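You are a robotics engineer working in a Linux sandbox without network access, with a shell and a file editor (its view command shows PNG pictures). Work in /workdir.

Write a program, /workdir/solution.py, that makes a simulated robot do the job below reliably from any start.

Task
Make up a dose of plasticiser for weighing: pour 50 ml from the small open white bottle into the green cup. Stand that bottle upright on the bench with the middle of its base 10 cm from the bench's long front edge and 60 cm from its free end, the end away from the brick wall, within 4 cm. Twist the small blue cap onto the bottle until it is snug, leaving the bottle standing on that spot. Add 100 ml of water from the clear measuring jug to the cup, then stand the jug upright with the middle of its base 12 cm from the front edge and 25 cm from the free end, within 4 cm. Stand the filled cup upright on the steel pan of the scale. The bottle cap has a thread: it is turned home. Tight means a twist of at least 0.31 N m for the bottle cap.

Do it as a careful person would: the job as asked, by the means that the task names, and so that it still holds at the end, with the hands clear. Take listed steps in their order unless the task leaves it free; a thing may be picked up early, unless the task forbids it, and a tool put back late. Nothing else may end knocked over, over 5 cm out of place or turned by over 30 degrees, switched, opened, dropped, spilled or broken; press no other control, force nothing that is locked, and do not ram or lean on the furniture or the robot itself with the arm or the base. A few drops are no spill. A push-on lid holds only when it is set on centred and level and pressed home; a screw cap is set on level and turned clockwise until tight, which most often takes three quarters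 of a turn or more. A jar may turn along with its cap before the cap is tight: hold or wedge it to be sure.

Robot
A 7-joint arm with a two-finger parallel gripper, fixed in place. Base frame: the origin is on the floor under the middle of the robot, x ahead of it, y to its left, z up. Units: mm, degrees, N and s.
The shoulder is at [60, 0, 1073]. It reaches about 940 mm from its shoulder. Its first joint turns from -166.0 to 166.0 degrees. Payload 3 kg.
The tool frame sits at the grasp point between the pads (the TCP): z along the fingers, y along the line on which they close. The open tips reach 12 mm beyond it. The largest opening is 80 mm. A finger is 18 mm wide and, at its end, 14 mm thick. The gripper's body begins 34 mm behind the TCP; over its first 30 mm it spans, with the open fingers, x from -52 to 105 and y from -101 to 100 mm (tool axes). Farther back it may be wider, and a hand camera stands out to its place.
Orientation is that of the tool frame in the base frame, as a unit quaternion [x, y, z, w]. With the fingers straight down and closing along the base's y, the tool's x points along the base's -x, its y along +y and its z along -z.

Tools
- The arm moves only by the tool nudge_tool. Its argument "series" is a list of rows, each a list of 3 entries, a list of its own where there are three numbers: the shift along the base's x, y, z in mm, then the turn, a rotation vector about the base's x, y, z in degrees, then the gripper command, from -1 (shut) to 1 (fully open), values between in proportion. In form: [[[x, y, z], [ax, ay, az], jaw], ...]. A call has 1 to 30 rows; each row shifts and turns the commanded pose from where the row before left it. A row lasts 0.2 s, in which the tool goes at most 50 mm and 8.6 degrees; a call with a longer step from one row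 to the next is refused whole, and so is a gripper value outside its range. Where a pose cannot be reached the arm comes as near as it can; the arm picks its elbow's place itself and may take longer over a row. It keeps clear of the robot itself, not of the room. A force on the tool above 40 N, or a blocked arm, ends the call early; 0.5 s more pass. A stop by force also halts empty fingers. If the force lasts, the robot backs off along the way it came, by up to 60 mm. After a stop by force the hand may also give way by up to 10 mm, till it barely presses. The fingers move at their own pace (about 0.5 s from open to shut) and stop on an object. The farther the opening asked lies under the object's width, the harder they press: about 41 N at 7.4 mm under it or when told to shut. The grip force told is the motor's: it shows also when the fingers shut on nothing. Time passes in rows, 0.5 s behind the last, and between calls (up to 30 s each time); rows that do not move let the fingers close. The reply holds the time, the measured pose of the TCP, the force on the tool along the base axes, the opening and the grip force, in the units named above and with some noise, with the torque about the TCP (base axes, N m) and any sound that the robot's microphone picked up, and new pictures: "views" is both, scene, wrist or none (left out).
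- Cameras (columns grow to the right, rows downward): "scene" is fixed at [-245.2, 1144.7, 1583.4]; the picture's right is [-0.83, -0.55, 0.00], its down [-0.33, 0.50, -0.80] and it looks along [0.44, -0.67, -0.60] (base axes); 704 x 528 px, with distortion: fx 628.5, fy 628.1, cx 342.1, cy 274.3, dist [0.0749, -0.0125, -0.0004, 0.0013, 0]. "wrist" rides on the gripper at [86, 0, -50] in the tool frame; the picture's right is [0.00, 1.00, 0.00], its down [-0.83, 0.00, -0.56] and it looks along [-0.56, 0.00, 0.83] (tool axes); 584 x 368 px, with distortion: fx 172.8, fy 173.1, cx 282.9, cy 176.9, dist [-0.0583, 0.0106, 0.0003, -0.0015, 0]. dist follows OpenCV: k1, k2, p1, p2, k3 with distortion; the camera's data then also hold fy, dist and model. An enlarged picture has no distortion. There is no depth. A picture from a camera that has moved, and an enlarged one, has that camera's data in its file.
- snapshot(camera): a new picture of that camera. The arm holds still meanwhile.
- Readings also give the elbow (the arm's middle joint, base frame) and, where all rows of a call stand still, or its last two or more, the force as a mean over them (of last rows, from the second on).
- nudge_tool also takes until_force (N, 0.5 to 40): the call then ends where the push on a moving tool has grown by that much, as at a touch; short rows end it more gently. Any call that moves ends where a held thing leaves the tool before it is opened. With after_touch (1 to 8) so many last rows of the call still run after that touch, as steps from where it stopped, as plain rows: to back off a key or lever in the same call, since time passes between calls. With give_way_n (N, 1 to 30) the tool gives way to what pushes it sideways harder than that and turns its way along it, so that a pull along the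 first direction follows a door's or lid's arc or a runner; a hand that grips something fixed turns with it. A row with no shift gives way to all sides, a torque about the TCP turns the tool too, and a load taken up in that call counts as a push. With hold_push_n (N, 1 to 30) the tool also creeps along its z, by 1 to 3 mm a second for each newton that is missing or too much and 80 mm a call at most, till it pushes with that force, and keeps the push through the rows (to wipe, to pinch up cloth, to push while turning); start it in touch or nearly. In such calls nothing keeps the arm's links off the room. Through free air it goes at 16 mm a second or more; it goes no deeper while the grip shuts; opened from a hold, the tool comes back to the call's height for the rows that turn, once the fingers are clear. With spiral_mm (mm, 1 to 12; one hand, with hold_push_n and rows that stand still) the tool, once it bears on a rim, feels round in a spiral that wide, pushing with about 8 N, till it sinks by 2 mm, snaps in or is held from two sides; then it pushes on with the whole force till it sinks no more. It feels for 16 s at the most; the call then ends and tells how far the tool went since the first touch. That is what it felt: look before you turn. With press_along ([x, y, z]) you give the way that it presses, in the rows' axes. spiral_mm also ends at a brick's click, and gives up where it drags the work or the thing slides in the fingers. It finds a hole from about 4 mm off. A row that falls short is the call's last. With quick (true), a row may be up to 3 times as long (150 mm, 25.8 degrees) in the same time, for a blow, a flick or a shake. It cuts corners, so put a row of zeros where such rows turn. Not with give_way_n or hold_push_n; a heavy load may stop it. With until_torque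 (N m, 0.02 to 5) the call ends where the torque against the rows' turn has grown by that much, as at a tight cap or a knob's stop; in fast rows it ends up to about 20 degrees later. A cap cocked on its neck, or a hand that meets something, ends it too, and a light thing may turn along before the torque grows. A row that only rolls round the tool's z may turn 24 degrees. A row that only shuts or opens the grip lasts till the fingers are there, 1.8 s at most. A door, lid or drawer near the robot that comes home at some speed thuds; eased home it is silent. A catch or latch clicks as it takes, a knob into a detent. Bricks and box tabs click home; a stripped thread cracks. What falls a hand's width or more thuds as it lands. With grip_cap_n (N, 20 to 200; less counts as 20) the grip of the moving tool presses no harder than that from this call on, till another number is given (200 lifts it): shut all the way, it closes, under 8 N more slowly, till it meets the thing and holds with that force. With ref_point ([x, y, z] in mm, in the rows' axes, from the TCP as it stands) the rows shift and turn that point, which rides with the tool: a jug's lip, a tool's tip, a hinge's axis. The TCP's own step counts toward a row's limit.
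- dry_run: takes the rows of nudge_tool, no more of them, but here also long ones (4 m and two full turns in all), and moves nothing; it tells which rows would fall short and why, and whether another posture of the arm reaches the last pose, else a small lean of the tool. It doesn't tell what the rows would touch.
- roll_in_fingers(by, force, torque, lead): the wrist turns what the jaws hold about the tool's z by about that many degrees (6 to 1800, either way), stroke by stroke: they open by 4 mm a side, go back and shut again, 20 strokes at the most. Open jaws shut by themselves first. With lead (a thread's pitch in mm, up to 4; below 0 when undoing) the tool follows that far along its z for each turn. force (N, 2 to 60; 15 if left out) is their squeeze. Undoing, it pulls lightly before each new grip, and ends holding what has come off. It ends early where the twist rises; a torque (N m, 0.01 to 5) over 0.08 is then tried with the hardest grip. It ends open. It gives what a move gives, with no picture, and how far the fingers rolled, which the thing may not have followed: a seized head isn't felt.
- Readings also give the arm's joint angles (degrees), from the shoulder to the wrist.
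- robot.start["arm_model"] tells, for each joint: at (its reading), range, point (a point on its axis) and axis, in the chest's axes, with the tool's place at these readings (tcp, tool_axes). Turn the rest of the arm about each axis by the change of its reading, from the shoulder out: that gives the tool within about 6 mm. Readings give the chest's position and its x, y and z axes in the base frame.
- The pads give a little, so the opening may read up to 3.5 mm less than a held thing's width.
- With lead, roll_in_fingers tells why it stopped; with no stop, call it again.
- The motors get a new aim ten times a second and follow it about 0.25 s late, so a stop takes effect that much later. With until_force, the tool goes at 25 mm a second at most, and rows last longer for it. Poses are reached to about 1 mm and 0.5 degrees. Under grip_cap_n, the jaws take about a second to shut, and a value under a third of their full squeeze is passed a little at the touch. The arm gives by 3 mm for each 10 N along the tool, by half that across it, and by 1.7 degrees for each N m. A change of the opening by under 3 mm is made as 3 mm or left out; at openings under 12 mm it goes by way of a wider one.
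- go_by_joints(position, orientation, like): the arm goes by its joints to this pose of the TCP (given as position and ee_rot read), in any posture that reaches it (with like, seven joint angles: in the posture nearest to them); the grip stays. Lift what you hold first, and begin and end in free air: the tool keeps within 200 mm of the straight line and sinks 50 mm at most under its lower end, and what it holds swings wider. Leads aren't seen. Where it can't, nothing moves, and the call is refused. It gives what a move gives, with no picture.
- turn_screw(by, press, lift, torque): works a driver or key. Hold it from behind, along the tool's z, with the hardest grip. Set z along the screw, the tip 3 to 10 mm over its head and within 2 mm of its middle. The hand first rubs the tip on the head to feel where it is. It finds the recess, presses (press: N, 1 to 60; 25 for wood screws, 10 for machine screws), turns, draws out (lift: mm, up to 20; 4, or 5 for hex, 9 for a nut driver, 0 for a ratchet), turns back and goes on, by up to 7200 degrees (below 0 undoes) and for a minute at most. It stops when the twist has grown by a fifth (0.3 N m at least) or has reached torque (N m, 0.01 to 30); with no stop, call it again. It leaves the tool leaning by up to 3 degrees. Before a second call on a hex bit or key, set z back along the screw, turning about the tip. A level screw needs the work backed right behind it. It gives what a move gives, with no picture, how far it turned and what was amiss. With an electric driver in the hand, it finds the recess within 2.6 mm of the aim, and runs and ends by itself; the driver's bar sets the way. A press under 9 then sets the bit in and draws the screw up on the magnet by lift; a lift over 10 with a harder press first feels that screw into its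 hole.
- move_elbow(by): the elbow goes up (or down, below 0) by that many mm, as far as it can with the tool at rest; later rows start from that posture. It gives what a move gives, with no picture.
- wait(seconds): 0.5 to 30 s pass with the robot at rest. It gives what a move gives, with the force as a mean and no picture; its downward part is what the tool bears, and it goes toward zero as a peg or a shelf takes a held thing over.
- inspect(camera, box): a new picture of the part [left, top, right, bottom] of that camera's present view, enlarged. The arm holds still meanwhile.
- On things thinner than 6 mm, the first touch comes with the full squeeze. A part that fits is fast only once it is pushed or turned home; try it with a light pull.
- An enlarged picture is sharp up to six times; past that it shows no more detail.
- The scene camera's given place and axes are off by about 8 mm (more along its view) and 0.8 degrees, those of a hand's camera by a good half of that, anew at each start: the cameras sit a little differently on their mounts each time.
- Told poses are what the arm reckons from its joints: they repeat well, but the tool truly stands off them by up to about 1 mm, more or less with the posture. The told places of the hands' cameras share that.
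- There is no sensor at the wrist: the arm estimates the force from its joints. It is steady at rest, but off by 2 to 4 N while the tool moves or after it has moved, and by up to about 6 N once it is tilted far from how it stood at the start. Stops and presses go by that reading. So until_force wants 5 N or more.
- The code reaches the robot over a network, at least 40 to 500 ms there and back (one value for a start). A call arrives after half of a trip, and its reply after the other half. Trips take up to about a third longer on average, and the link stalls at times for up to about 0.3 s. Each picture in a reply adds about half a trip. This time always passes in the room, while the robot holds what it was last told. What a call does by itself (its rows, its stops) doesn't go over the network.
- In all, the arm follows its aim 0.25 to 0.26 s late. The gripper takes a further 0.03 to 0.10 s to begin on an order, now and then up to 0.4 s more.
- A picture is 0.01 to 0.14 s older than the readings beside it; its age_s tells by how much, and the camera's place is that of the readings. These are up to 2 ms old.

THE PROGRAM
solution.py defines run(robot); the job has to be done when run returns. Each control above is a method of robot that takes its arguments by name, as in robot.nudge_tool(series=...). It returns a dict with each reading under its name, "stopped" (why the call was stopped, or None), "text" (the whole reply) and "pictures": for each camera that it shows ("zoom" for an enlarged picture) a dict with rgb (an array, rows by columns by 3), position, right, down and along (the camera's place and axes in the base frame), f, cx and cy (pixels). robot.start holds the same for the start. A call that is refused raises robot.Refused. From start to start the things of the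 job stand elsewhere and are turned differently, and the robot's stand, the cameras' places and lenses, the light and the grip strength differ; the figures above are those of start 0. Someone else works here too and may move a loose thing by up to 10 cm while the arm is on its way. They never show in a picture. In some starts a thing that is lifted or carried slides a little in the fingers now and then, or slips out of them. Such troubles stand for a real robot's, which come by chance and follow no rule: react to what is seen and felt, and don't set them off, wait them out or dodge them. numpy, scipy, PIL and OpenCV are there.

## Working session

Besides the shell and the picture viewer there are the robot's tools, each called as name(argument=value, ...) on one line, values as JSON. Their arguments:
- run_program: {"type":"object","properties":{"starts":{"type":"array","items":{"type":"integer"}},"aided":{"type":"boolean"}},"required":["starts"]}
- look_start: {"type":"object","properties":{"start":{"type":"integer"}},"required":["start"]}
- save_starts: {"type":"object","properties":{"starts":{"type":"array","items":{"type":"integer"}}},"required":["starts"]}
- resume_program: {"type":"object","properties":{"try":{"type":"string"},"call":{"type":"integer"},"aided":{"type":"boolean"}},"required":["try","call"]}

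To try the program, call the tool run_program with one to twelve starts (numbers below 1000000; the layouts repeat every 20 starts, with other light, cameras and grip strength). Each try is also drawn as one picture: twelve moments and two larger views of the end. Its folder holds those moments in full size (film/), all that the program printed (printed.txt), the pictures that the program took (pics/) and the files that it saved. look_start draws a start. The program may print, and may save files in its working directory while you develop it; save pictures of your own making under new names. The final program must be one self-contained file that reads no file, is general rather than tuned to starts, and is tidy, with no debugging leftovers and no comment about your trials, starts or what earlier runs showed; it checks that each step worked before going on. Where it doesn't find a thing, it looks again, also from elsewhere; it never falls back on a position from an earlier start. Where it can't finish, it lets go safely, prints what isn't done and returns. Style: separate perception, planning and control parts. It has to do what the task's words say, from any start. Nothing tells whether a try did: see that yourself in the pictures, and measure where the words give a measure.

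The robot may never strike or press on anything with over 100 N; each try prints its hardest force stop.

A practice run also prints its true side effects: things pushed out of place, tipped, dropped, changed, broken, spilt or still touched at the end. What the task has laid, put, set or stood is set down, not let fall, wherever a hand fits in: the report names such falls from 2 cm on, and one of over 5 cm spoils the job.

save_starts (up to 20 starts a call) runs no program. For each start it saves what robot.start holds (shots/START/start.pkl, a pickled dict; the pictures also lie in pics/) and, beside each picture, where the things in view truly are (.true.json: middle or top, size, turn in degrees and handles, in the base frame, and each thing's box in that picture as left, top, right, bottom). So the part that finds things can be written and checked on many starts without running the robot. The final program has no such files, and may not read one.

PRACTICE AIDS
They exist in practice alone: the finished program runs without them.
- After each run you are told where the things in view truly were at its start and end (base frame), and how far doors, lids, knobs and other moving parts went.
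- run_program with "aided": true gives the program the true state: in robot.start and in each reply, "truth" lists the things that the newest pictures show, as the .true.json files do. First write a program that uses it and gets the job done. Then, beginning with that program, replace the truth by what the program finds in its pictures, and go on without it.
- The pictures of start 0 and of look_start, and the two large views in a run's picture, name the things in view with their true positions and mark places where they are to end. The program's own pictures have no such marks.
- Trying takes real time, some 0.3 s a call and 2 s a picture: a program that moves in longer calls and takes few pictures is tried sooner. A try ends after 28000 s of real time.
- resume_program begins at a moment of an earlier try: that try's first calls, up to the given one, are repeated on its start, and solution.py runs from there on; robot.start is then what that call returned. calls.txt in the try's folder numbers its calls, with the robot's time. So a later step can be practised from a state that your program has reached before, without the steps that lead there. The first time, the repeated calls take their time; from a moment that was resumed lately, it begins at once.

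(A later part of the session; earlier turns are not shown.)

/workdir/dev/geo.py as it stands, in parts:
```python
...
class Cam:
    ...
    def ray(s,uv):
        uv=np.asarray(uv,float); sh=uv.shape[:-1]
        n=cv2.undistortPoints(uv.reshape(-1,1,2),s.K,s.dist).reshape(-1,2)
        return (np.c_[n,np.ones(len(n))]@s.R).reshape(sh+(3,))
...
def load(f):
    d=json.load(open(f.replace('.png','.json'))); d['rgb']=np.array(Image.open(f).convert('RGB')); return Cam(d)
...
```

resume_program(try="runs/006_start0", call=122, aided=true)

```text
start 0: the program ran to its end; ended at 247 s after 122 calls; force stops 0; side effects: none; picture: runs/007_start0/film.png
truly, at the start (base frame, mm): plasticiser bottle middle [561.0, 460.0, 932.0], turned -5.0 degrees; mixing cup middle [280.0, 440.0, 893.0], turned 0.0 degrees; front of the bench top [700.0, 440.0, 850.0], turned 0.0 degrees; measuring jug middle [128.0, 434.0, 922.0], turned -76.0 degrees; bench scale pan top [140.0, 880.0, 955.0], turned 0.0 degrees
truly, at the end (base frame, mm): plasticiser bottle middle [410.0, 401.0, 932.0], turned 10.0 degrees; mixing cup middle [280.0, 440.0, 893.0], turned 0.0 degrees; front of the bench top [700.0, 440.0, 850.0], turned 0.0 degrees; measuring jug middle [128.0, 434.0, 922.0], turned -76.0 degrees; bench scale pan top [140.0, 880.0, 955.0], turned 0.0 degrees; scrubbing brush middle [97.0, 620.0, 892.0], turned 2.0 degrees; masonry sponge middle [270.0, 620.0, 873.0]; bench scale tare button middle [200.0, 716.0, 914.0], slid to -0.0 (shut 0.0, open 2.0); mortar dropping middle [400.0, 620.0, 861.0], turned 100.0 degrees; bench scale middle [140.0, 860.0, 1060.0], turned 0.0 degrees; half brick middle [520.0, 655.0, 878.0], turned 8.0 degrees
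truly, parts that move: belt direction switch turns from -40 (shut) to 40 (open) degrees: 40 at the start, 40 to 40 on the way, 40 at the end; stop button slides from 0 (shut) to 5 (open) mm: -0 at the start, -0 to -0 on the way, -0 at the end; power isolator turns from -90 (shut) to 0 (open) degrees: 0 at the start, 0 to 0 on the way, 0 at the end; start button slides from 0 (shut) to 5 (open) mm: -0 at the start, -0 to -0 on the way, -0 at the end; bench scale tare button slides from 0 (shut) to 2 (open) mm: -0 at the start, -0 to -0 on the way, -0 at the end; belt speed dial turns from -60 (shut) to 60 (open) degrees: 0 at the start, 0 to 0 on the way, 0 at the end
27.5, -48.2, 128.8, 163.9, -32.7, -3.5]}
{'t': 228.4, 'position': [178.6, 412.3, 1114.9], 'force': [-1.0, 2.4, 0.7], 'wrist_torque': [-0.19, -0.23, -0.04], 'finger_gap': 0.0, 'gripper_force': 32.0, 'joint angles': [128.2, -27.5, -48.2, 128.8, 163.9, -32.7, -3.4]}
SHORT ['out of reach, approached as far as the arm can: row 1 (row 1: joint 5, 6 at its end (1 is at the shoulder); short by 6.0 mm and 5.0 degrees)']
{'t': 229.2, 'position': [180.0, 412.5, 1113.2], 'force': [-1.7, 2.4, 0.1], 'wrist_torque': [-0.23, -0.32, -0.21], 'finger_gap': 0.0, 'gripper_force': 31.5, 'joint angles': [129.7, -27.9, -49.8, 128.5, 163.5, -32.9, -5.1]} [([280.0, 440.0, 893.0], 0, 0.0)]
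SHORT ['out of reach, approached as far as the arm can: row 1 (row 1: joint 5, 6 at its end (1 is at the shoulder); short by 10.0 mm and 3.0 degrees)']
{'t': 230.1, 'position': [178.6, 421.6, 1110.7], 'force': [-1.1, 1.6, 0.3], 'wrist_torque': [-0.21, -0.25, -0.24], 'finger_gap': 0.0, 'gripper_force': 31.8, 'joint angles': [132.9, -27.0, -52.5, 127.4, 163.3, -32.6, -7.1]}
SHORT ['out of reach, approached as far as the arm can: row 1 (row 1: joint 5, 6 at its end (1 is at the shoulder); short by 8.0 mm and 2.0 degrees)']
SHORT ['out of reach, approached as far as the arm can: row 3 (row 3: joint 1, 5, 6 at its end (1 is at the shoulder); short by 4.0 mm and 1.0 degrees)']
SHORT ['out of reach, approached as far as the arm can: row 2 (row 2: joint 1, 5, 6 at its end (1 is at the shoulder); short by 3.0 mm and 1.0 degrees)']
SHORT ['out of reach, approached as far as the arm can: row 2 (row 2: joint 1, 5, 6 at its end (1 is at the shoulder); short by 4.0 mm and 1.0 degrees)']
SHORT ['out of reach, approached as far as the arm can: row 2 (row 2: joint 1, 5, 6 at its end (1 is at the shoulder); short by 4.0 mm and 1.0 degrees)']
SHORT ['out of reach, approached as far as the arm can: row 3 (row 3: joint 1, 5, 6 at its end (1 is at the shoulder); short by 4.0 mm and 1.0 degrees)']
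{'t': 244.3, 'position': [166.9, 486.3, 1085.5], 'force': [-1.9, 2.8, -1.4], 'wrist_torque': [-0.22, -0.29, -0.08], 'finger_gap': 0.0, 'gripper_force': 31.8, 'joint angles': [163.5, -21.3, -79.9, 117.0, 164.3, -32.3, -24.6]}
SHORT ['out of reach, approached as far as the arm can: row 1 (row 1: joint 5, 6 at its end (1 is at the shoulder); short by 18.0 mm and 1.0 degrees)']
SHORT ['out of reach, approached as far as the arm can: row 1 (row 1: joint 1, 5, 6 at its end (1 is at the shoulder); short by 27.0 mm and 4.0 degrees)']
```

```bash
cd /workdir; R=$(ls -d runs/* | tail -1); cut -c1-250 $R/printed.txt | head -16; P=$R/pics; ls $P | grep png | tr '\n' ' '
```

```text
SHORT ['out of reach, approached as far as the arm can: row 15 (row 15: joint 5, 6 at its end (1 is at the shoulder); short by 5.0 mm and 4.0 degrees)']
SHORT ['out of reach, approached as far as the arm can: row 1 (row 1: joint 5, 6 at its end (1 is at the shoulder); short by 14.0 mm and 6.0 degrees)']
{'t': 132.6, 'position': [158.4, 437.6, 1132.5], 'force': [-0.8, 1.1, 1.4], 'wrist_torque': [-0.11, -0.02, -0.02], 'finger_gap': 27.9, 'gripper_force': 0.1, 'joint angles': [19.8, -27.1, 63.6, 125.1, 164.8, -32.3, 114.1]}
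{'t': 134.1, 'position': [158.3, 437.6, 1132.6], 'force': [-0.8, 1.0, 1.5], 'wrist_torque': [-0.11, -0.01, -0.02], 'finger_gap': 0.0, 'gripper_force': 32.4, 'joint angles': [19.8, -27.1, 63.6, 125.1, 164.8, -32.3, 114.1]}
SHORT ['out of reach, approached as far as the arm can: row 1 (row 1: joint 5, 6 at its end (1 is at the shoulder); short by 13.0 mm and 0.0 degrees)']
{'t': 134.9, 'position': [158.4, 437.2, 1134.8], 'force': [-0.7, 1.2, 0.7], 'wrist_torque': [-0.1, -0.15, -0.15], 'finger_gap': 0.0, 'gripper_force': 31.9, 'joint angles': [20.2, -27.0, 63.1, 124.9, 164.8, -32.6, 113.8]} [([128.0, 434.0, 922.0], 0, -
SHORT ['out of reach, approached as far as the arm can: row 5 (row 5: joint 5, 6 at its end (1 is at the shoulder); short by 23.0 mm and 1.0 degrees)']
SHORT ['out of reach, approached as far as the arm can: row 1 (row 1: joint 5, 6 at its end (1 is at the shoulder); short by 10.0 mm and 3.0 degrees)']
SHORT ['out of reach, approached as far as the arm can: row 1 (row 1: joint 5, 6 at its end (1 is at the shoulder); short by 7.0 mm and 3.0 degrees)']
{'t': 138.1, 'position': [225.6, 380.1, 1165.4], 'force': [-1.1, 1.3, 1.5], 'wrist_torque': [-0.19, -0.07, -0.2], 'finger_gap': 0.0, 'gripper_force': 32.1, 'joint angles': [35.4, -27.8, 38.1, 129.7, 163.7, -32.9, 102.8]} [([128.0, 434.0, 922.0], 0, -
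SHORT ['out of reach, approached as far as the arm can: row 1 (row 1: joint 5, 6 at its end (1 is at the shoulder); short by 14.0 mm and 6.0 degrees)']
58 [([128.0, 434.0, 922.0], 0, -76.0)] [1.87, 1.84, 1.85, 1.84, 1.84, 1.82] 6.6 [34.7, -27.4, 38.9, 129.6, 163.2, -32.8, 103.1]
SHORT ['out of reach, approached as far as the arm can: row 1 (row 1: joint 5, 6 at its end (1 is at the shoulder); short by 15.0 mm and 6.0 degrees)']
60 [([128.0, 434.0, 922.0], 0, -76.0)] [0.67, 0.64, 0.63, 0.62, 0.6, 0.61] 6.6 [33.6, -26.9, 40.3, 129.2, 162.3, -33.0, 103.6]
SHORT ['out of reach, approached as far as the arm can: row 1 (row 1: joint 5, 6 at its end (1 is at the shoulder); short by 15.0 mm and 6.0 degrees)']
62 [([128.0, 434.0, 922.0], 0, -76.0)] [1.84, 1.85, 1.84, 1.84, 1.85, 1.86] 6.7 [31.3, -27.2, 41.4, 129.0, 164.5, -32.5, 100.7]
150_scene.png 150_wrist.png 152_scene.png 152_wrist.png 155_scene.png 155_wrist.png 158_wrist.png 167_wrist.png 176_wrist.png 182_zoom.png 183_wrist.png 187_wrist.png 193_zoom.png 194_wrist.png 197_wrist.png 204_zoom.png 205_wrist.png 208_wrist.png 215_zoom.png 216_wrist.png 219_wrist.png 226_zoom.png 227_wrist.png 230_wrist.png 236_zoom.png 237_wrist.png 239_wrist.png 242_wrist.png 244_wrist.png 246_wrist.png 248_scene.png 248_wrist.png 249_scene.png 249_wrist.png 257_wrist.png 258_zoom.png 264_scene.png 264_wrist.png 277_zoom.png 
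```

```bash
cd /workdir; python3 - <<'EOF'
import pickle,numpy as np
np.set_printoptions(precision=1,suppress=True,linewidth=200)
L=pickle.load(open('runs/006_start0/log.pkl','rb'))
c=np.array(L[0][2]['position']); out=[]
for n,k,r in L[1:]:
    if n=='nudge_tool':
        c=c+np.sum([x[0] for x in k['series']],0)
        if r['stopped']: out.append('stop'); c=np.array(r['position'])
        else: out.append(str(np.array(r['position'])-c))
print(' '.join(out))
seen={}
import glob,json
for f in glob.glob('runs/00[3-6]*/log.pkl'):
    for n,k,r in pickle.load(open(f,'rb')):
        for t in r.get('truth',[]): seen.setdefault(t['name'],t)
for t in seen.values():
    c=t.get('centre',t.get('top')); print(t['name'],np.array(c)-[-200,310,850],t.get('size'),t.get('yaw'))
import sys; sys.path.insert(0,'dev')
from geo import *
c=load('shots/4/pics/000_scene.png'); d=load('shots/13/pics/000_scene.png')
def tri(a,ua,b,ub):
    f4=lambda p:np.array([200-p[1],p[0]-210,p[2]-850]); f13=lambda p:p-[-200,310,850]
    o1=f4(a.pos)+[0,12,0]; d1=f4(a.pos+a.ray(ua))-f4(a.pos); o2=f13(b.pos); d2=b.ray(ub)
    t=np.linalg.lstsq(np.c_[d1,-d2],o2-o1,rcond=None)[0]; return o1+t[0]*d1,o2+t[1]*d2
print('box top front left',tri(c,[588,222],d,[566,238])); print('box bottom',tri(c,[552,283],d,[531,296])); print('pump spout',tri(c,[512,250],d,[490,248])); print('display bottom right',tri(c,[530,101],d,[526,115]))
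EOF
```

```text
[-0.5 -0.5 -0.5] [-0.7 -0.5 -0.9] [ 0.  -0.6 -1.1] [-0.3 -0.5 -1.1] [-0.6 -0.2 -0.5] [-0.3 -0.6 -1.5] [ 0.1 -0.4 -1. ] [ 0.5 -0.2 -1.2] [-0.2  0.2 -1.2] [-0.4 -0.8 -0.6] [-0.   0.3 -0.8] [-0.4  0.4 -1. ] [ 0.6 -0.3 -0.8] [ 0.1 -0.1 -0.4] [ 0.  -0.6 -0.9] [ 0.1  0.4 -0.9] [-0.2 -0.1 -1.2] [ 0.   0.7 -0.3] [ 0.5 -0.  -0.8] [-0.8 -0.7 -0.8] [ 0.3 -0.5 -0.6] stop [ 0.  -0.1  0. ] [-0.7  0.1  0. ] [-0.8 -0.4  0.2] [ 0.1 -0.7  0.2] [ 0.2 -0.8  0.1] [ 0.1 -1.7  0.5] [ 0.3 -1.6  0.6] [ 0.3 -1.6  1.4] [ 0.2 -1.9  1.5] [-0.2 -2.2  1.6] [-0.1 -2.2  1.7] [ 0.9 -2.4  1. ] stop [ 0.   0.  -0.2] [-0.1  0.1 -0.8] [-0.7  0.  -0.4]
plasticiser bottle [761. 150.  82.] [70.0, 70.0, 165.0] -5.0
mixing cup [480. 130.  43.] [104.0, 101.0, 85.0] 0.0
front of the bench [900. 130.   0.] [1680.0, 220.0] 0.0
measuring jug [328. 124.  72.] [173.0, 120.0, 145.0] -76.0
bench scale pan [340. 570. 105.] [296.0, 220.0] 0.0
bottle cap [850. 120.   8.] [38.0, 37.0, 16.0] 0.0
mortar dropping [600. 310.  11.] [39.0, 30.0, 23.0] 100.0
half brick [720. 345.  28.] [92.0, 92.0, 57.0] 8.0
masonry sponge [470. 310.  23.] None None
face brick [910. 355.  28.] [194.0, 92.0, 57.0] -4.0
bench scale tare button [400. 406.  64.] None None
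scrubbing brush [297. 310.  42.] [163.0, 63.0, 84.0] 2.0
power isolator [710. 578. 140.] None None
bench scale [340. 550. 210.] [320.0, 360.0, 420.0] 0.0
wire brush [ 85. 425.  20.] [266.0, 30.0, 40.0] 93.0
jointing iron [843. 465.  14.] [254.0, 24.0, 31.0] 178.0
belt direction switch [785. 577. 140.] None None
belt speed dial [860. 577. 140.] None None
mortar pump [565. 675. 204.] None None
stop button [775. 583.  55.] None None
start button [710. 583.  55.] None None
spray bottle trigger [ 53. 670. 225.] None None
spray bottle [ 90. 670. 135.] [111.0, 58.0, 270.0] 0.0
box top front left (array([683.2, 488. , 293.5]), array([683.9, 486.3, 291.4]))
box bottom (array([684.9, 467. , 138.6]), array([684.9, 467.1, 138.7]))
pump spout (array([615.5, 377.5, 258.2]), array([613.4, 386.1, 266.6]))
display bottom right (array([486.7, 562.6, 404.1]), array([487.5, 559.7, 399.2]))
```

```bash
mkdir -p /workdir/src; cd /workdir; cat > src/10_model.py <<'EOF'
"""Dose plasticiser and water into the green cup, cap the bottle and stand the cup on the scale.

The file has five parts: the known shapes, perception, planning, control, and the job itself.
Lengths are in mm, angles in degrees (joint angles in radians), volumes in ml.
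"""
import copy
import itertools

import cv2
import numpy as np
from scipy.ndimage import map_coordinates
from scipy.optimize import least_squares
from scipy.spatial.transform import Rotation

# ======================================================================================
# The task and the shapes of its things
# ======================================================================================

PLASTICISER_DOSE = 50.0
WATER_DOSE = 100.0
BOTTLE_SPOT = (600.0, 100.0)        # from the bench's free end, from its front edge
JUG_SPOT = (250.0, 120.0)
SPOT_TOLERANCE = 40.0
TIGHT = 0.31                        # N m

BENCH_Z = 850.0
PAN_Z = 955.0
PAN_SIZE = (296.0, 220.0)

# Outlines of the round things as (radius, height) from the foot up.
OUTLINE = {
    "bottle": np.array([[35.0, 0.0], [35.0, 113.0], [16.0, 144.0], [16.0, 165.0]]),
    "cup": np.array([[39.0, 0.0], [52.0, 85.0]]),
    "jug": np.array([[50.0, 0.0], [60.0, 145.0]]),
    "cap": np.array([[19.0, 0.0], [19.0, 16.0]]),
}
HEIGHT = {name: outline[-1, 1] for name, outline in OUTLINE.items()}
JUG_SPOUT = 70.5                    # the spout's tip from the jug's axis
JUG_HANDLE = (89.0, 102.5, 10.0)    # inner and outer face from the axis, half width
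JUG_HANDLE_Z = (27.0, 138.0)

UP = np.array([0.0, 0.0, 1.0])


class Trouble(Exception):
    """A step did not work out."""


def heading(angle):
    """Level unit vector(s) at this angle from the base's x."""
    angle = np.radians(angle)
    return np.stack([np.cos(angle), np.sin(angle), np.zeros_like(angle)], -1)


def bearing(vector):
    return float(np.degrees(np.arctan2(vector[1], vector[0])))


def wrap(angle):
    return (angle + 180.0) % 360.0 - 180.0


def pose(position=(0.0, 0.0, 0.0), turn=(0.0, 0.0, 0.0)):
    """4 x 4 pose from a position and a rotation vector."""
    result = np.eye(4)
    result[:3, :3] = Rotation.from_rotvec(turn, degrees=True).as_matrix()
    result[:3, 3] = position
    return result


def stance(keys):
    """Pose(s) of a vessel from (x, y, z, yaw, tilt): its foot, where it pours to, how far it leans."""
    keys = np.asarray(keys, float)
    yaw, tilt = np.radians(keys[..., 3]), np.radians(keys[..., 4])
    cy, sy, ct, st = np.cos(yaw), np.sin(yaw), np.cos(tilt), np.sin(tilt)
    result = np.zeros(keys.shape[:-1] + (4, 4))
    result[..., :3, 0] = np.stack([cy * ct, sy * ct, -st], -1)
    result[..., :3, 1] = np.stack([-sy, cy, 0 * cy], -1)
    result[..., :3, 2] = np.stack([cy * st, sy * st, ct], -1)
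    result[..., :3, 3] = keys[..., :3]
    result[..., 3, 3] = 1.0
    return result


def carried(frame, points):
    """Points given in a frame, expressed in that frame's parent."""
    return np.asarray(points, float) @ frame[:3, :3].T + frame[:3, 3]


def turn_between(start, end):
    """Rotation vector(s) in the base's axes that lead from one pose to the other."""
    relative = end[..., :3, :3] @ np.swapaxes(start[..., :3, :3], -1, -2)
    return Rotation.from_matrix(relative.reshape(-1, 3, 3)).as_rotvec(degrees=True).reshape(relative.shape[:-1])


def blend(start, end, shares):
    """Poses on the straight way between two poses."""
    shares = np.asarray(shares, float)[:, None]
    result = np.tile(np.eye(4), (len(shares), 1, 1))
    result[:, :3, 3] = start[..., :3, 3] + shares * (end[..., :3, 3] - start[..., :3, 3])
    result[:, :3, :3] = (Rotation.from_rotvec(shares * turn_between(start, end), degrees=True).as_matrix()
                         @ start[..., :3, :3])
    return result


def circle(radius, count, start=0.0, end=360.0):
    return radius * heading(np.linspace(start, end, count, endpoint=False))


class Bench:
    """The bench's own axes: u from the free end along the front edge, v from that edge inward."""

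    def __init__(self, corner, yaw):
        self.yaw = yaw
        self.frame = pose([corner[0], corner[1], BENCH_Z], [0.0, 0.0, yaw])

    def point(self, u, v, height=0.0):
        return carried(self.frame, [u, v, height])

    def local(self, points):
        return (np.asarray(points) - self.frame[:3, 3]) @ self.frame[:3, :3]


class Scene:
    """What is known of the workplace: the bench, the pan's middle, and each thing's foot and yaw."""

    def __init__(self, bench=None):
        self.bench = bench
        self.pan = None
        self.foot = {}
        self.yaw = {}
EOF
cat > src/30_plan.py <<'EOF'


# ======================================================================================
# Planning
# ======================================================================================

LINKS = ((0, 333, 0), (0, 0, -90), (0, 316, 90), (82.5, 0, 90), (-82.5, 384, -90), (0, 0, 90), (88, 0, 90))
JOINT_SIGN = np.array([1, 1, 1, -1, 1, -1, 1.0])
JOINT_ZERO = np.radians([0, 0, 0, 0, 0, 180, 45])
JOINT_RANGE = np.radians([[-164, 164], [-99, 99], [-164, 164], [6, 174], [-164, 164], [-33, 179], [-209, 119]])
ARM_FOOT = np.array([60.0, 0.0, 740.0])
STAND_POLE = np.array([-160.0, 170.0])
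WRIST_TO_TCP = pose([0, 0, 207], [0, 0, 135])
WRIST_CAMERA = pose([86, 0, -50], [0, -34.3, 0]) @ pose(turn=[0, 0, 90])

# Balls (x, y, z, radius) that cover the arm, by the frame that carries them; frame 7 is the tool.
ARM_BALLS = {
    2: [[0, 0, -90, 65], [82, 45, 0, 62]],
    3: [[0, 0, 45, 62], [-82, 90, 0, 62]],
    4: [[0, 0, -220, 60], [0, 65, -140, 45], [0, 90, -70, 42], [0, 80, 0, 54], [0, 20, 0, 54]],
    5: [[0, 0, 0, 56], [88, 35, 0, 50], [88, -15, 0, 50]],
    6: [[0, 0, 75, 48], [45, 45, 82, 32]],
}
HAND_BALLS = np.array([[x, y, z, 22.0] for x in (-11, 11) for y in (-81, -40, 0, 40, 81) for z in (-55, -90)]
                      + [[86, 0, -55, 24], [52, 0, -78, 16], [-35, 0, -75, 20]], float)
FINGER_BALLS = np.array([[0, 7, 3, 10], [0, 10, -12, 11], [0, 15, -26, 13]], float)

GOOD_JOINT_MARGIN = 20.0
GOOD_CLEARANCE = 25.0
LEAST_SAFETY = 0.12


def chain(joints):
    """Frames of the seven links and the tool for a batch of postures: (n, 8, 4, 4)."""
    angles = np.atleast_2d(joints) * JOINT_SIGN + JOINT_ZERO
    frames = np.empty((len(angles), 8, 4, 4))
    frame = pose(ARM_FOOT)
    for index, (reach, rise, twist) in enumerate(LINKS):
        ct, st = np.cos(np.radians(twist)), np.sin(np.radians(twist))
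        c, s = np.cos(angles[:, index]), np.sin(angles[:, index])
        link = np.zeros((len(angles), 4, 4))
        link[:, 0, 0], link[:, 0, 1], link[:, 0, 3] = c, -s, reach
        link[:, 1, 0], link[:, 1, 1], link[:, 1, 2], link[:, 1, 3] = s * ct, c * ct, -st, -st * rise
        link[:, 2, 0], link[:, 2, 1], link[:, 2, 2], link[:, 2, 3] = s * st, c * st, ct, ct * rise
        link[:, 3, 3] = 1.0
        frame = frames[:, index] = frame @ link
    frames[:, 7] = frame @ WRIST_TO_TCP
    return frames


def step_toward(joints, targets, damping=1e-4):
    """One least-motion step of each posture toward its tool pose, and the miss before it."""
    frames = chain(joints)
    tool = frames[:, 7]
    axes = frames[:, :7, :3, 2] * JOINT_SIGN[:, None]
    levers = (tool[:, None, :3, 3] - frames[:, :7, :3, 3]) / 1000.0
    columns = np.concatenate([np.cross(axes, levers), axes], 2)
    miss = np.concatenate([(targets[..., :3, 3] - tool[:, :3, 3]) / 1000.0,
                           np.radians(turn_between(tool, targets))], 1)
    gram = np.swapaxes(columns, 1, 2) @ columns + damping * np.eye(6)
    step = (columns @ np.linalg.solve(gram, miss[..., None]))[..., 0]
    step *= np.minimum(1.0, 0.5 / (np.abs(step).max(1, keepdims=True) + 1e-9))
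    return joints + step, np.linalg.norm(miss, axis=1)


def joint_margin(joints):
    return np.degrees(np.minimum(joints - JOINT_RANGE[:, 0], JOINT_RANGE[:, 1] - joints).min(-1))


def postures(targets):
    """Different elbow-up postures that reach these tool poses: (index of the pose, joints)."""
    seeds = np.radians([[swing, 10, -swing, 110, roll, 70, 0] for swing in (-45, 0, 45) for roll in (-100, 0, 100)])
    index = np.repeat(np.arange(len(targets)), len(seeds))
    joints = np.tile(seeds, (len(targets), 1))
    offset = targets[index, :3, 3] - 207.0 * targets[index, :3, 2] - ARM_FOOT
    joints[:, 0] += np.arctan2(offset[:, 1], offset[:, 0])
    across = np.swapaxes(chain(joints)[:, 7, :3, :3], 1, 2) @ targets[index, :3, :3]
    joints[:, 6] += np.arctan2(across[:, 1, 0] - across[:, 0, 1], across[:, 0, 0] + across[:, 1, 1])
    for _ in range(25):
        joints, miss = step_toward(joints, targets[index], 1e-3)
    middle = JOINT_RANGE.mean(1)
    joints = middle + np.radians(wrap(np.degrees(joints - middle)))
    kept = []
    for i in np.flatnonzero((miss < 2e-3) & (joint_margin(joints) > 3.0) & (np.abs(joints[:, 2]) < 1.5)):
        if all(index[i] != index[k] or np.abs(joints[i] - joints[k]).max() > 0.4 for k in kept[-len(seeds):]):
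            kept.append(i)
    return index[kept], joints[kept]


def body_balls(name):
    """Balls that cover a thing, in its own frame."""
    outline = OUTLINE[name]
    balls = []
    for height in np.linspace(12.0, max(HEIGHT[name] - 12.0, 12.0), max(1, int(HEIGHT[name] / 35))):
        radius = np.interp(height, outline[:, 1], outline[:, 0])
        balls += [[x, y, height, 14.0] for x, y, _ in circle(radius - 12.0, 8)]
    if name == "jug":
        balls += [[-96.0, 0, height, 12.0] for height in (37, 70, 100, 128)] + [[JUG_SPOUT - 10, 0, 137, 11.0]]
    return np.array(balls)


class Planner:
    """Rates tool paths by how the arm would follow them, and finds safe ways through free air."""

    def __init__(self, scene):
        self.scene = scene

    def distance(self, points, ignore=()):
        """Distance of points from the furniture, the clutter and the job's things."""
        scene = self.scene
        result = np.hypot(*(points[..., :2] - STAND_POLE).T).T - 50.0
        if scene.bench is None:
            return np.minimum(result, points[..., 2] - BENCH_Z - 200.0)
        local = scene.bench.local(points)
        far = 1e4
        if scene.pan is None:
            boxes = [(-far, far, 250.0, far, 110.0), (-far, far, 450.0, far, 300.0), (-far, far, 640.0, far, 425.0)]
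        else:
            u, v, _ = scene.bench.local(scene.pan)
            boxes = [(-far, far, v - 300, far, 60.0),            # the row of bricks and tools
                     (u - 130, u + 45, v - 297, far, 86.0),      # the brush in that row
                     (u - 165, u + 165, v - 205, far, 106.0),    # the scale
                     (u + 175, far, v - 90, far, 300.0),         # the pump and the control box
                     (-far, u - 180, v + 60, far, 275.0),        # the spray bottle
                     (-far, far, v + 115, far, 425.0)]           # the scale's display
        if "pan" in ignore:
            del boxes[2]
        if "bench" not in ignore:
            boxes.append((0.0, far, 0.0, far, 0.0))
        for u0, u1, v0, v1, top in boxes:
            du = np.maximum(np.maximum(u0 - local[..., 0], local[..., 0] - u1), 0.0)
            dv = np.maximum(np.maximum(v0 - local[..., 1], local[..., 1] - v1), 0.0)
            dz = np.maximum(local[..., 2] - top, 0.0)
            result = np.minimum(result, np.sqrt(du * du + dv * dv + dz * dz))
        for name, foot in scene.foot.items():
            if name in ignore:
                continue
            posts = [(foot, OUTLINE[name], HEIGHT[name] + (6.0 if name == "bottle" else 0.0))]
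            if name == "jug":
                spout = heading(scene.yaw[name])
                posts += [(foot - 92.0 * spout, np.array([[13.0, 0.0]]), JUG_HANDLE_Z[1]),
                          (foot + 50.0 * spout, np.array([[0.0, 110.0], [21.0, 145.0]]), HEIGHT[name])]
            for centre, outline, top in posts:
                offset = points - centre
                side = np.hypot(offset[..., 0], offset[..., 1]) - np.interp(offset[..., 2], outline[:, 1], outline[:, 0])
                result = np.minimum(result, np.hypot(np.maximum(side, 0.0), np.maximum(offset[..., 2] - top, 0.0)))
        return result

    def clearance(self, joints, opening, load=None, touching=()):
        """Least room round the arm, hand and load; hand and load may touch what is named."""
        frames = chain(joints)

        def placed(frame, balls):
            balls = np.asarray(balls, float)
            return balls[:, :3] @ np.swapaxes(frames[:, frame, :3, :3], 1, 2) + frames[:, None, frame, :3, 3], balls[:, 3]

        def from_own_body(centres):
            offset = centres - ARM_FOOT
            return np.hypot(np.hypot(offset[..., 0], offset[..., 1]), np.maximum(offset[..., 2] - 350.0, 0.0)) - 115.0

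        held = tuple(name for name in touching if name not in ("bench", "pan"))
        fingers = FINGER_BALLS + [0.0, opening / 2, 0.0, 0.0]
        groups = [(frame, balls, ()) for frame, balls in ARM_BALLS.items()]
        groups += [(7, HAND_BALLS, held), (7, np.vstack([fingers, fingers * [1, -1, 1, 1]]), touching)]
        if load is not None:
            groups.append((7, load, touching))
        room = np.full(len(frames), np.inf)
        for frame, balls, ignore in groups:
            centres, radii = placed(frame, balls)
            distance = self.distance(centres, ignore)
            if frame >= 5:
                distance = np.minimum(distance, from_own_body(centres))
            room = np.minimum(room, (distance - radii).min(1))
        return room

    def follow(self, joints, paths, opening, load=None, touching=()):
        """Let each posture follow its path (n, steps, 4, 4). Gives safety (1 is ample), end joints, travel."""
        joints = np.array(np.atleast_2d(joints))
        safety, travel = np.ones(len(joints)), np.zeros(len(joints))
        for step in range(paths.shape[1]):
            live = np.flatnonzero(safety > -1.0)
            if not len(live):
                break
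            now = joints[live]
            for _ in range(3):
                now, miss = step_toward(now, paths[live, step])
            stride = np.degrees(np.abs(now - joints[live]).max(1))
            safety[live] = np.min([safety[live], joint_margin(now) / GOOD_JOINT_MARGIN,
                                   (np.degrees(now[:, 3]) - 30.0) / GOOD_JOINT_MARGIN,
                                   self.clearance(now, opening, load, touching) / GOOD_CLEARANCE,
                                   (40.0 - stride) / 20.0, np.where(miss < 4e-3, 1.0, -2.0)], axis=0)
            joints[live] = now
            travel[live] += stride
        return safety, joints, travel

    def sweep(self, start, ends, opening, load=None):
        """Safety of straight moves in joint space from one posture to each of several."""
        ends = np.atleast_2d(ends)
        shares = np.linspace(0.0, 1.0, 25)[1:, None, None]
        way = (start + shares * (ends - start)).reshape(-1, 7)
        room = self.clearance(way, opening, load).reshape(len(shares), -1).min(0)
        return np.minimum(1.0, room / min(GOOD_CLEARANCE, max(self.clearance(start, opening, load)[0], 5.0)))

    def way(self, start, end, opening):
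        """Postures to pass through from one posture to another, or None."""
        if self.sweep(start, end, opening)[0] > 0.95:
            return [end]
        vias = np.array([(1 - share) * start + share * end for share in (0.25, 0.5, 0.75)
                         for _ in range(6)])
        vias[:, 1] -= np.radians(np.tile([10, 20, 30, 10, 20, 0], 3))
        vias[:, 3] -= np.radians(np.tile([10, 20, 30, 30, 45, 20], 3))
        safety = np.minimum(self.sweep(start, vias, opening), self.sweep(end, vias, opening))
        safety[joint_margin(vias) < 3.0] = -1.0
        best = int(np.argmax(safety))
        return [vias[best], end] if safety[best] > 0.6 else None


def key_path(keys, held, step=35.0, turn=9.0):
    """Tool paths (n, steps, 4, 4) that take a held thing through key stances (n, keys, 5)."""
    keys = np.asarray(keys, float)
    pieces = []
    for index in range(keys.shape[1] - 1):
        change = keys[:, index + 1] - keys[:, index]
        count = max(np.linalg.norm(change[:, :3], axis=1).max() / step, np.abs(change[:, 3:]).max() / turn)
        shares = np.linspace(0.0, 1.0, int(np.ceil(count + 1e-6)) + 1)[1:, None]
        pieces.append(keys[:, index, None] + shares * change[:, None])
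    return stance(np.concatenate(pieces, 1)) @ np.linalg.inv(held)


def load_balls(name, held):
    balls = body_balls(name)
    return np.column_stack([carried(held, balls[:, :3]), balls[:, 3]])
EOF
cat > src/40_control.py <<'EOF'


# ======================================================================================
# Control
# ======================================================================================

OPEN = 80.0
SHUT = 0.0


class Arm:
    """Moves the tool along paths and keeps track of the commanded pose."""

    def __init__(self, robot):
        self.robot = robot
        self.reading = robot.start
        self.aim = self.tool
        self.opening = robot.start["finger_gap"] if robot.start["gripper_force"] < 5.0 else SHUT

    @property
    def tool(self):
        return pose(self.reading["position"], Rotation.from_quat(self.reading["ee_rot"]).as_rotvec(degrees=True))

    @property
    def joints(self):
        return np.radians(self.reading["joint angles"])

    @property
    def gap(self):
        return self.reading["finger_gap"]

    def send(self, poses, **options):
        """One row for each pose. Gives why the call ended early, or None."""
        jaw = float(np.clip(self.opening / 40.0 - 1.0, -1.0, 1.0))
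        before = np.concatenate([self.aim[None], poses[:-1]])
        shifts, turns = poses[:, :3, 3] - before[:, :3, 3], turn_between(before, poses)
        rows = [[shift.round(3).tolist(), turn.round(3).tolist(), jaw] for shift, turn in zip(shifts, turns)]
        self.reading = self.robot.nudge_tool(series=rows, **options)
        cut = self.reading["stopped"] or ("out of reach" if "out of reach" in self.reading["text"] else None)
        self.aim = self.tool if cut or "hold_push_n" in options else poses[-1].copy()
        return cut

    def glide(self, path, speed=150.0, turn_speed=30.0):
        """Follow a path with a soft start and stop."""
        path = np.concatenate([self.aim[None], np.reshape(path, (-1, 4, 4))])
        spans = np.maximum(np.linalg.norm(np.diff(path[:, :3, 3], axis=0), axis=1) / speed,
                           np.linalg.norm(turn_between(path[:-1], path[1:]), axis=1) / turn_speed)
        clock = np.concatenate([[0.0], np.cumsum(spans + 1e-6)])
        calls = int(np.ceil(clock[-1] / 5.4))
        count = int(np.ceil(clock[-1] / calls / 0.2)) + (2 if clock[-1] > 0.3 else 0)
        weights = np.minimum(1.0, np.minimum(np.arange(1, count + 1), np.arange(count, 0, -1)) / 3.0)
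        for call in range(calls):
            times = (call + np.cumsum(weights) / weights.sum()) * clock[-1] / calls
            place = np.interp(times, clock, np.arange(len(path)))
            piece = np.minimum(place.astype(int), len(path) - 2)
            cut = self.send(blend(path[piece], path[piece + 1], place - piece))
            if cut:
                raise Trouble(f"a move was cut short ({cut})")

    def shift(self, offset, speed=100.0):
        self.glide(pose(offset) @ self.aim, speed)

    def press(self, offset, force=6.0, step=2.0):
        """Creep along an offset until the tool meets something; tells whether it did."""
        count = int(np.clip(np.ceil(np.linalg.norm(offset) / step), 1, 30))
        path = blend(self.aim, pose(offset) @ self.aim, np.arange(1, count + 1) / count)
        return self.send(path, until_force=force) is not None

    def grip(self, opening, **options):
        self.opening = opening
        self.send(np.stack([self.aim] * 2), **options)

    def swing(self, way):
        """Go by the joints through these postures, in hops short enough to stay on the planned way."""
        for end in way:
            start = self.joints
            hops = int(np.ceil(np.abs(end - start).max() / np.radians(70.0) + 1e-6))
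            for hop in range(1, hops + 1):
                joints = start + (end - start) * hop / hops
                target = chain(joints)[0, 7]
                self.reading = self.robot.go_by_joints(
                    position=target[:3, 3].tolist(), like=np.degrees(joints).tolist(),
                    orientation=Rotation.from_matrix(target[:3, :3]).as_quat().tolist())
                self.aim = self.tool
                if self.reading["stopped"]:
                    raise Trouble(f"a move was cut short ({self.reading['stopped']})")

    def rest(self, seconds):
        self.reading = self.robot.wait(seconds=float(seconds))
EOF
cat > dev/lib.py <<'EOF'
import glob
for _f in sorted(glob.glob('/workdir/src/*.py')): exec(compile(open(_f).read(),_f,'exec'))
EOF
python3 -c "
import sys; sys.path.insert(0,'dev')
from lib import *
print(WRIST_CAMERA.round(2))"
```

```text
[[  0.    -0.83  -0.56  86.  ]
 [  1.     0.     0.     0.  ]
 [  0.    -0.56   0.83 -50.  ]
 [  0.     0.     0.     1.  ]]
```

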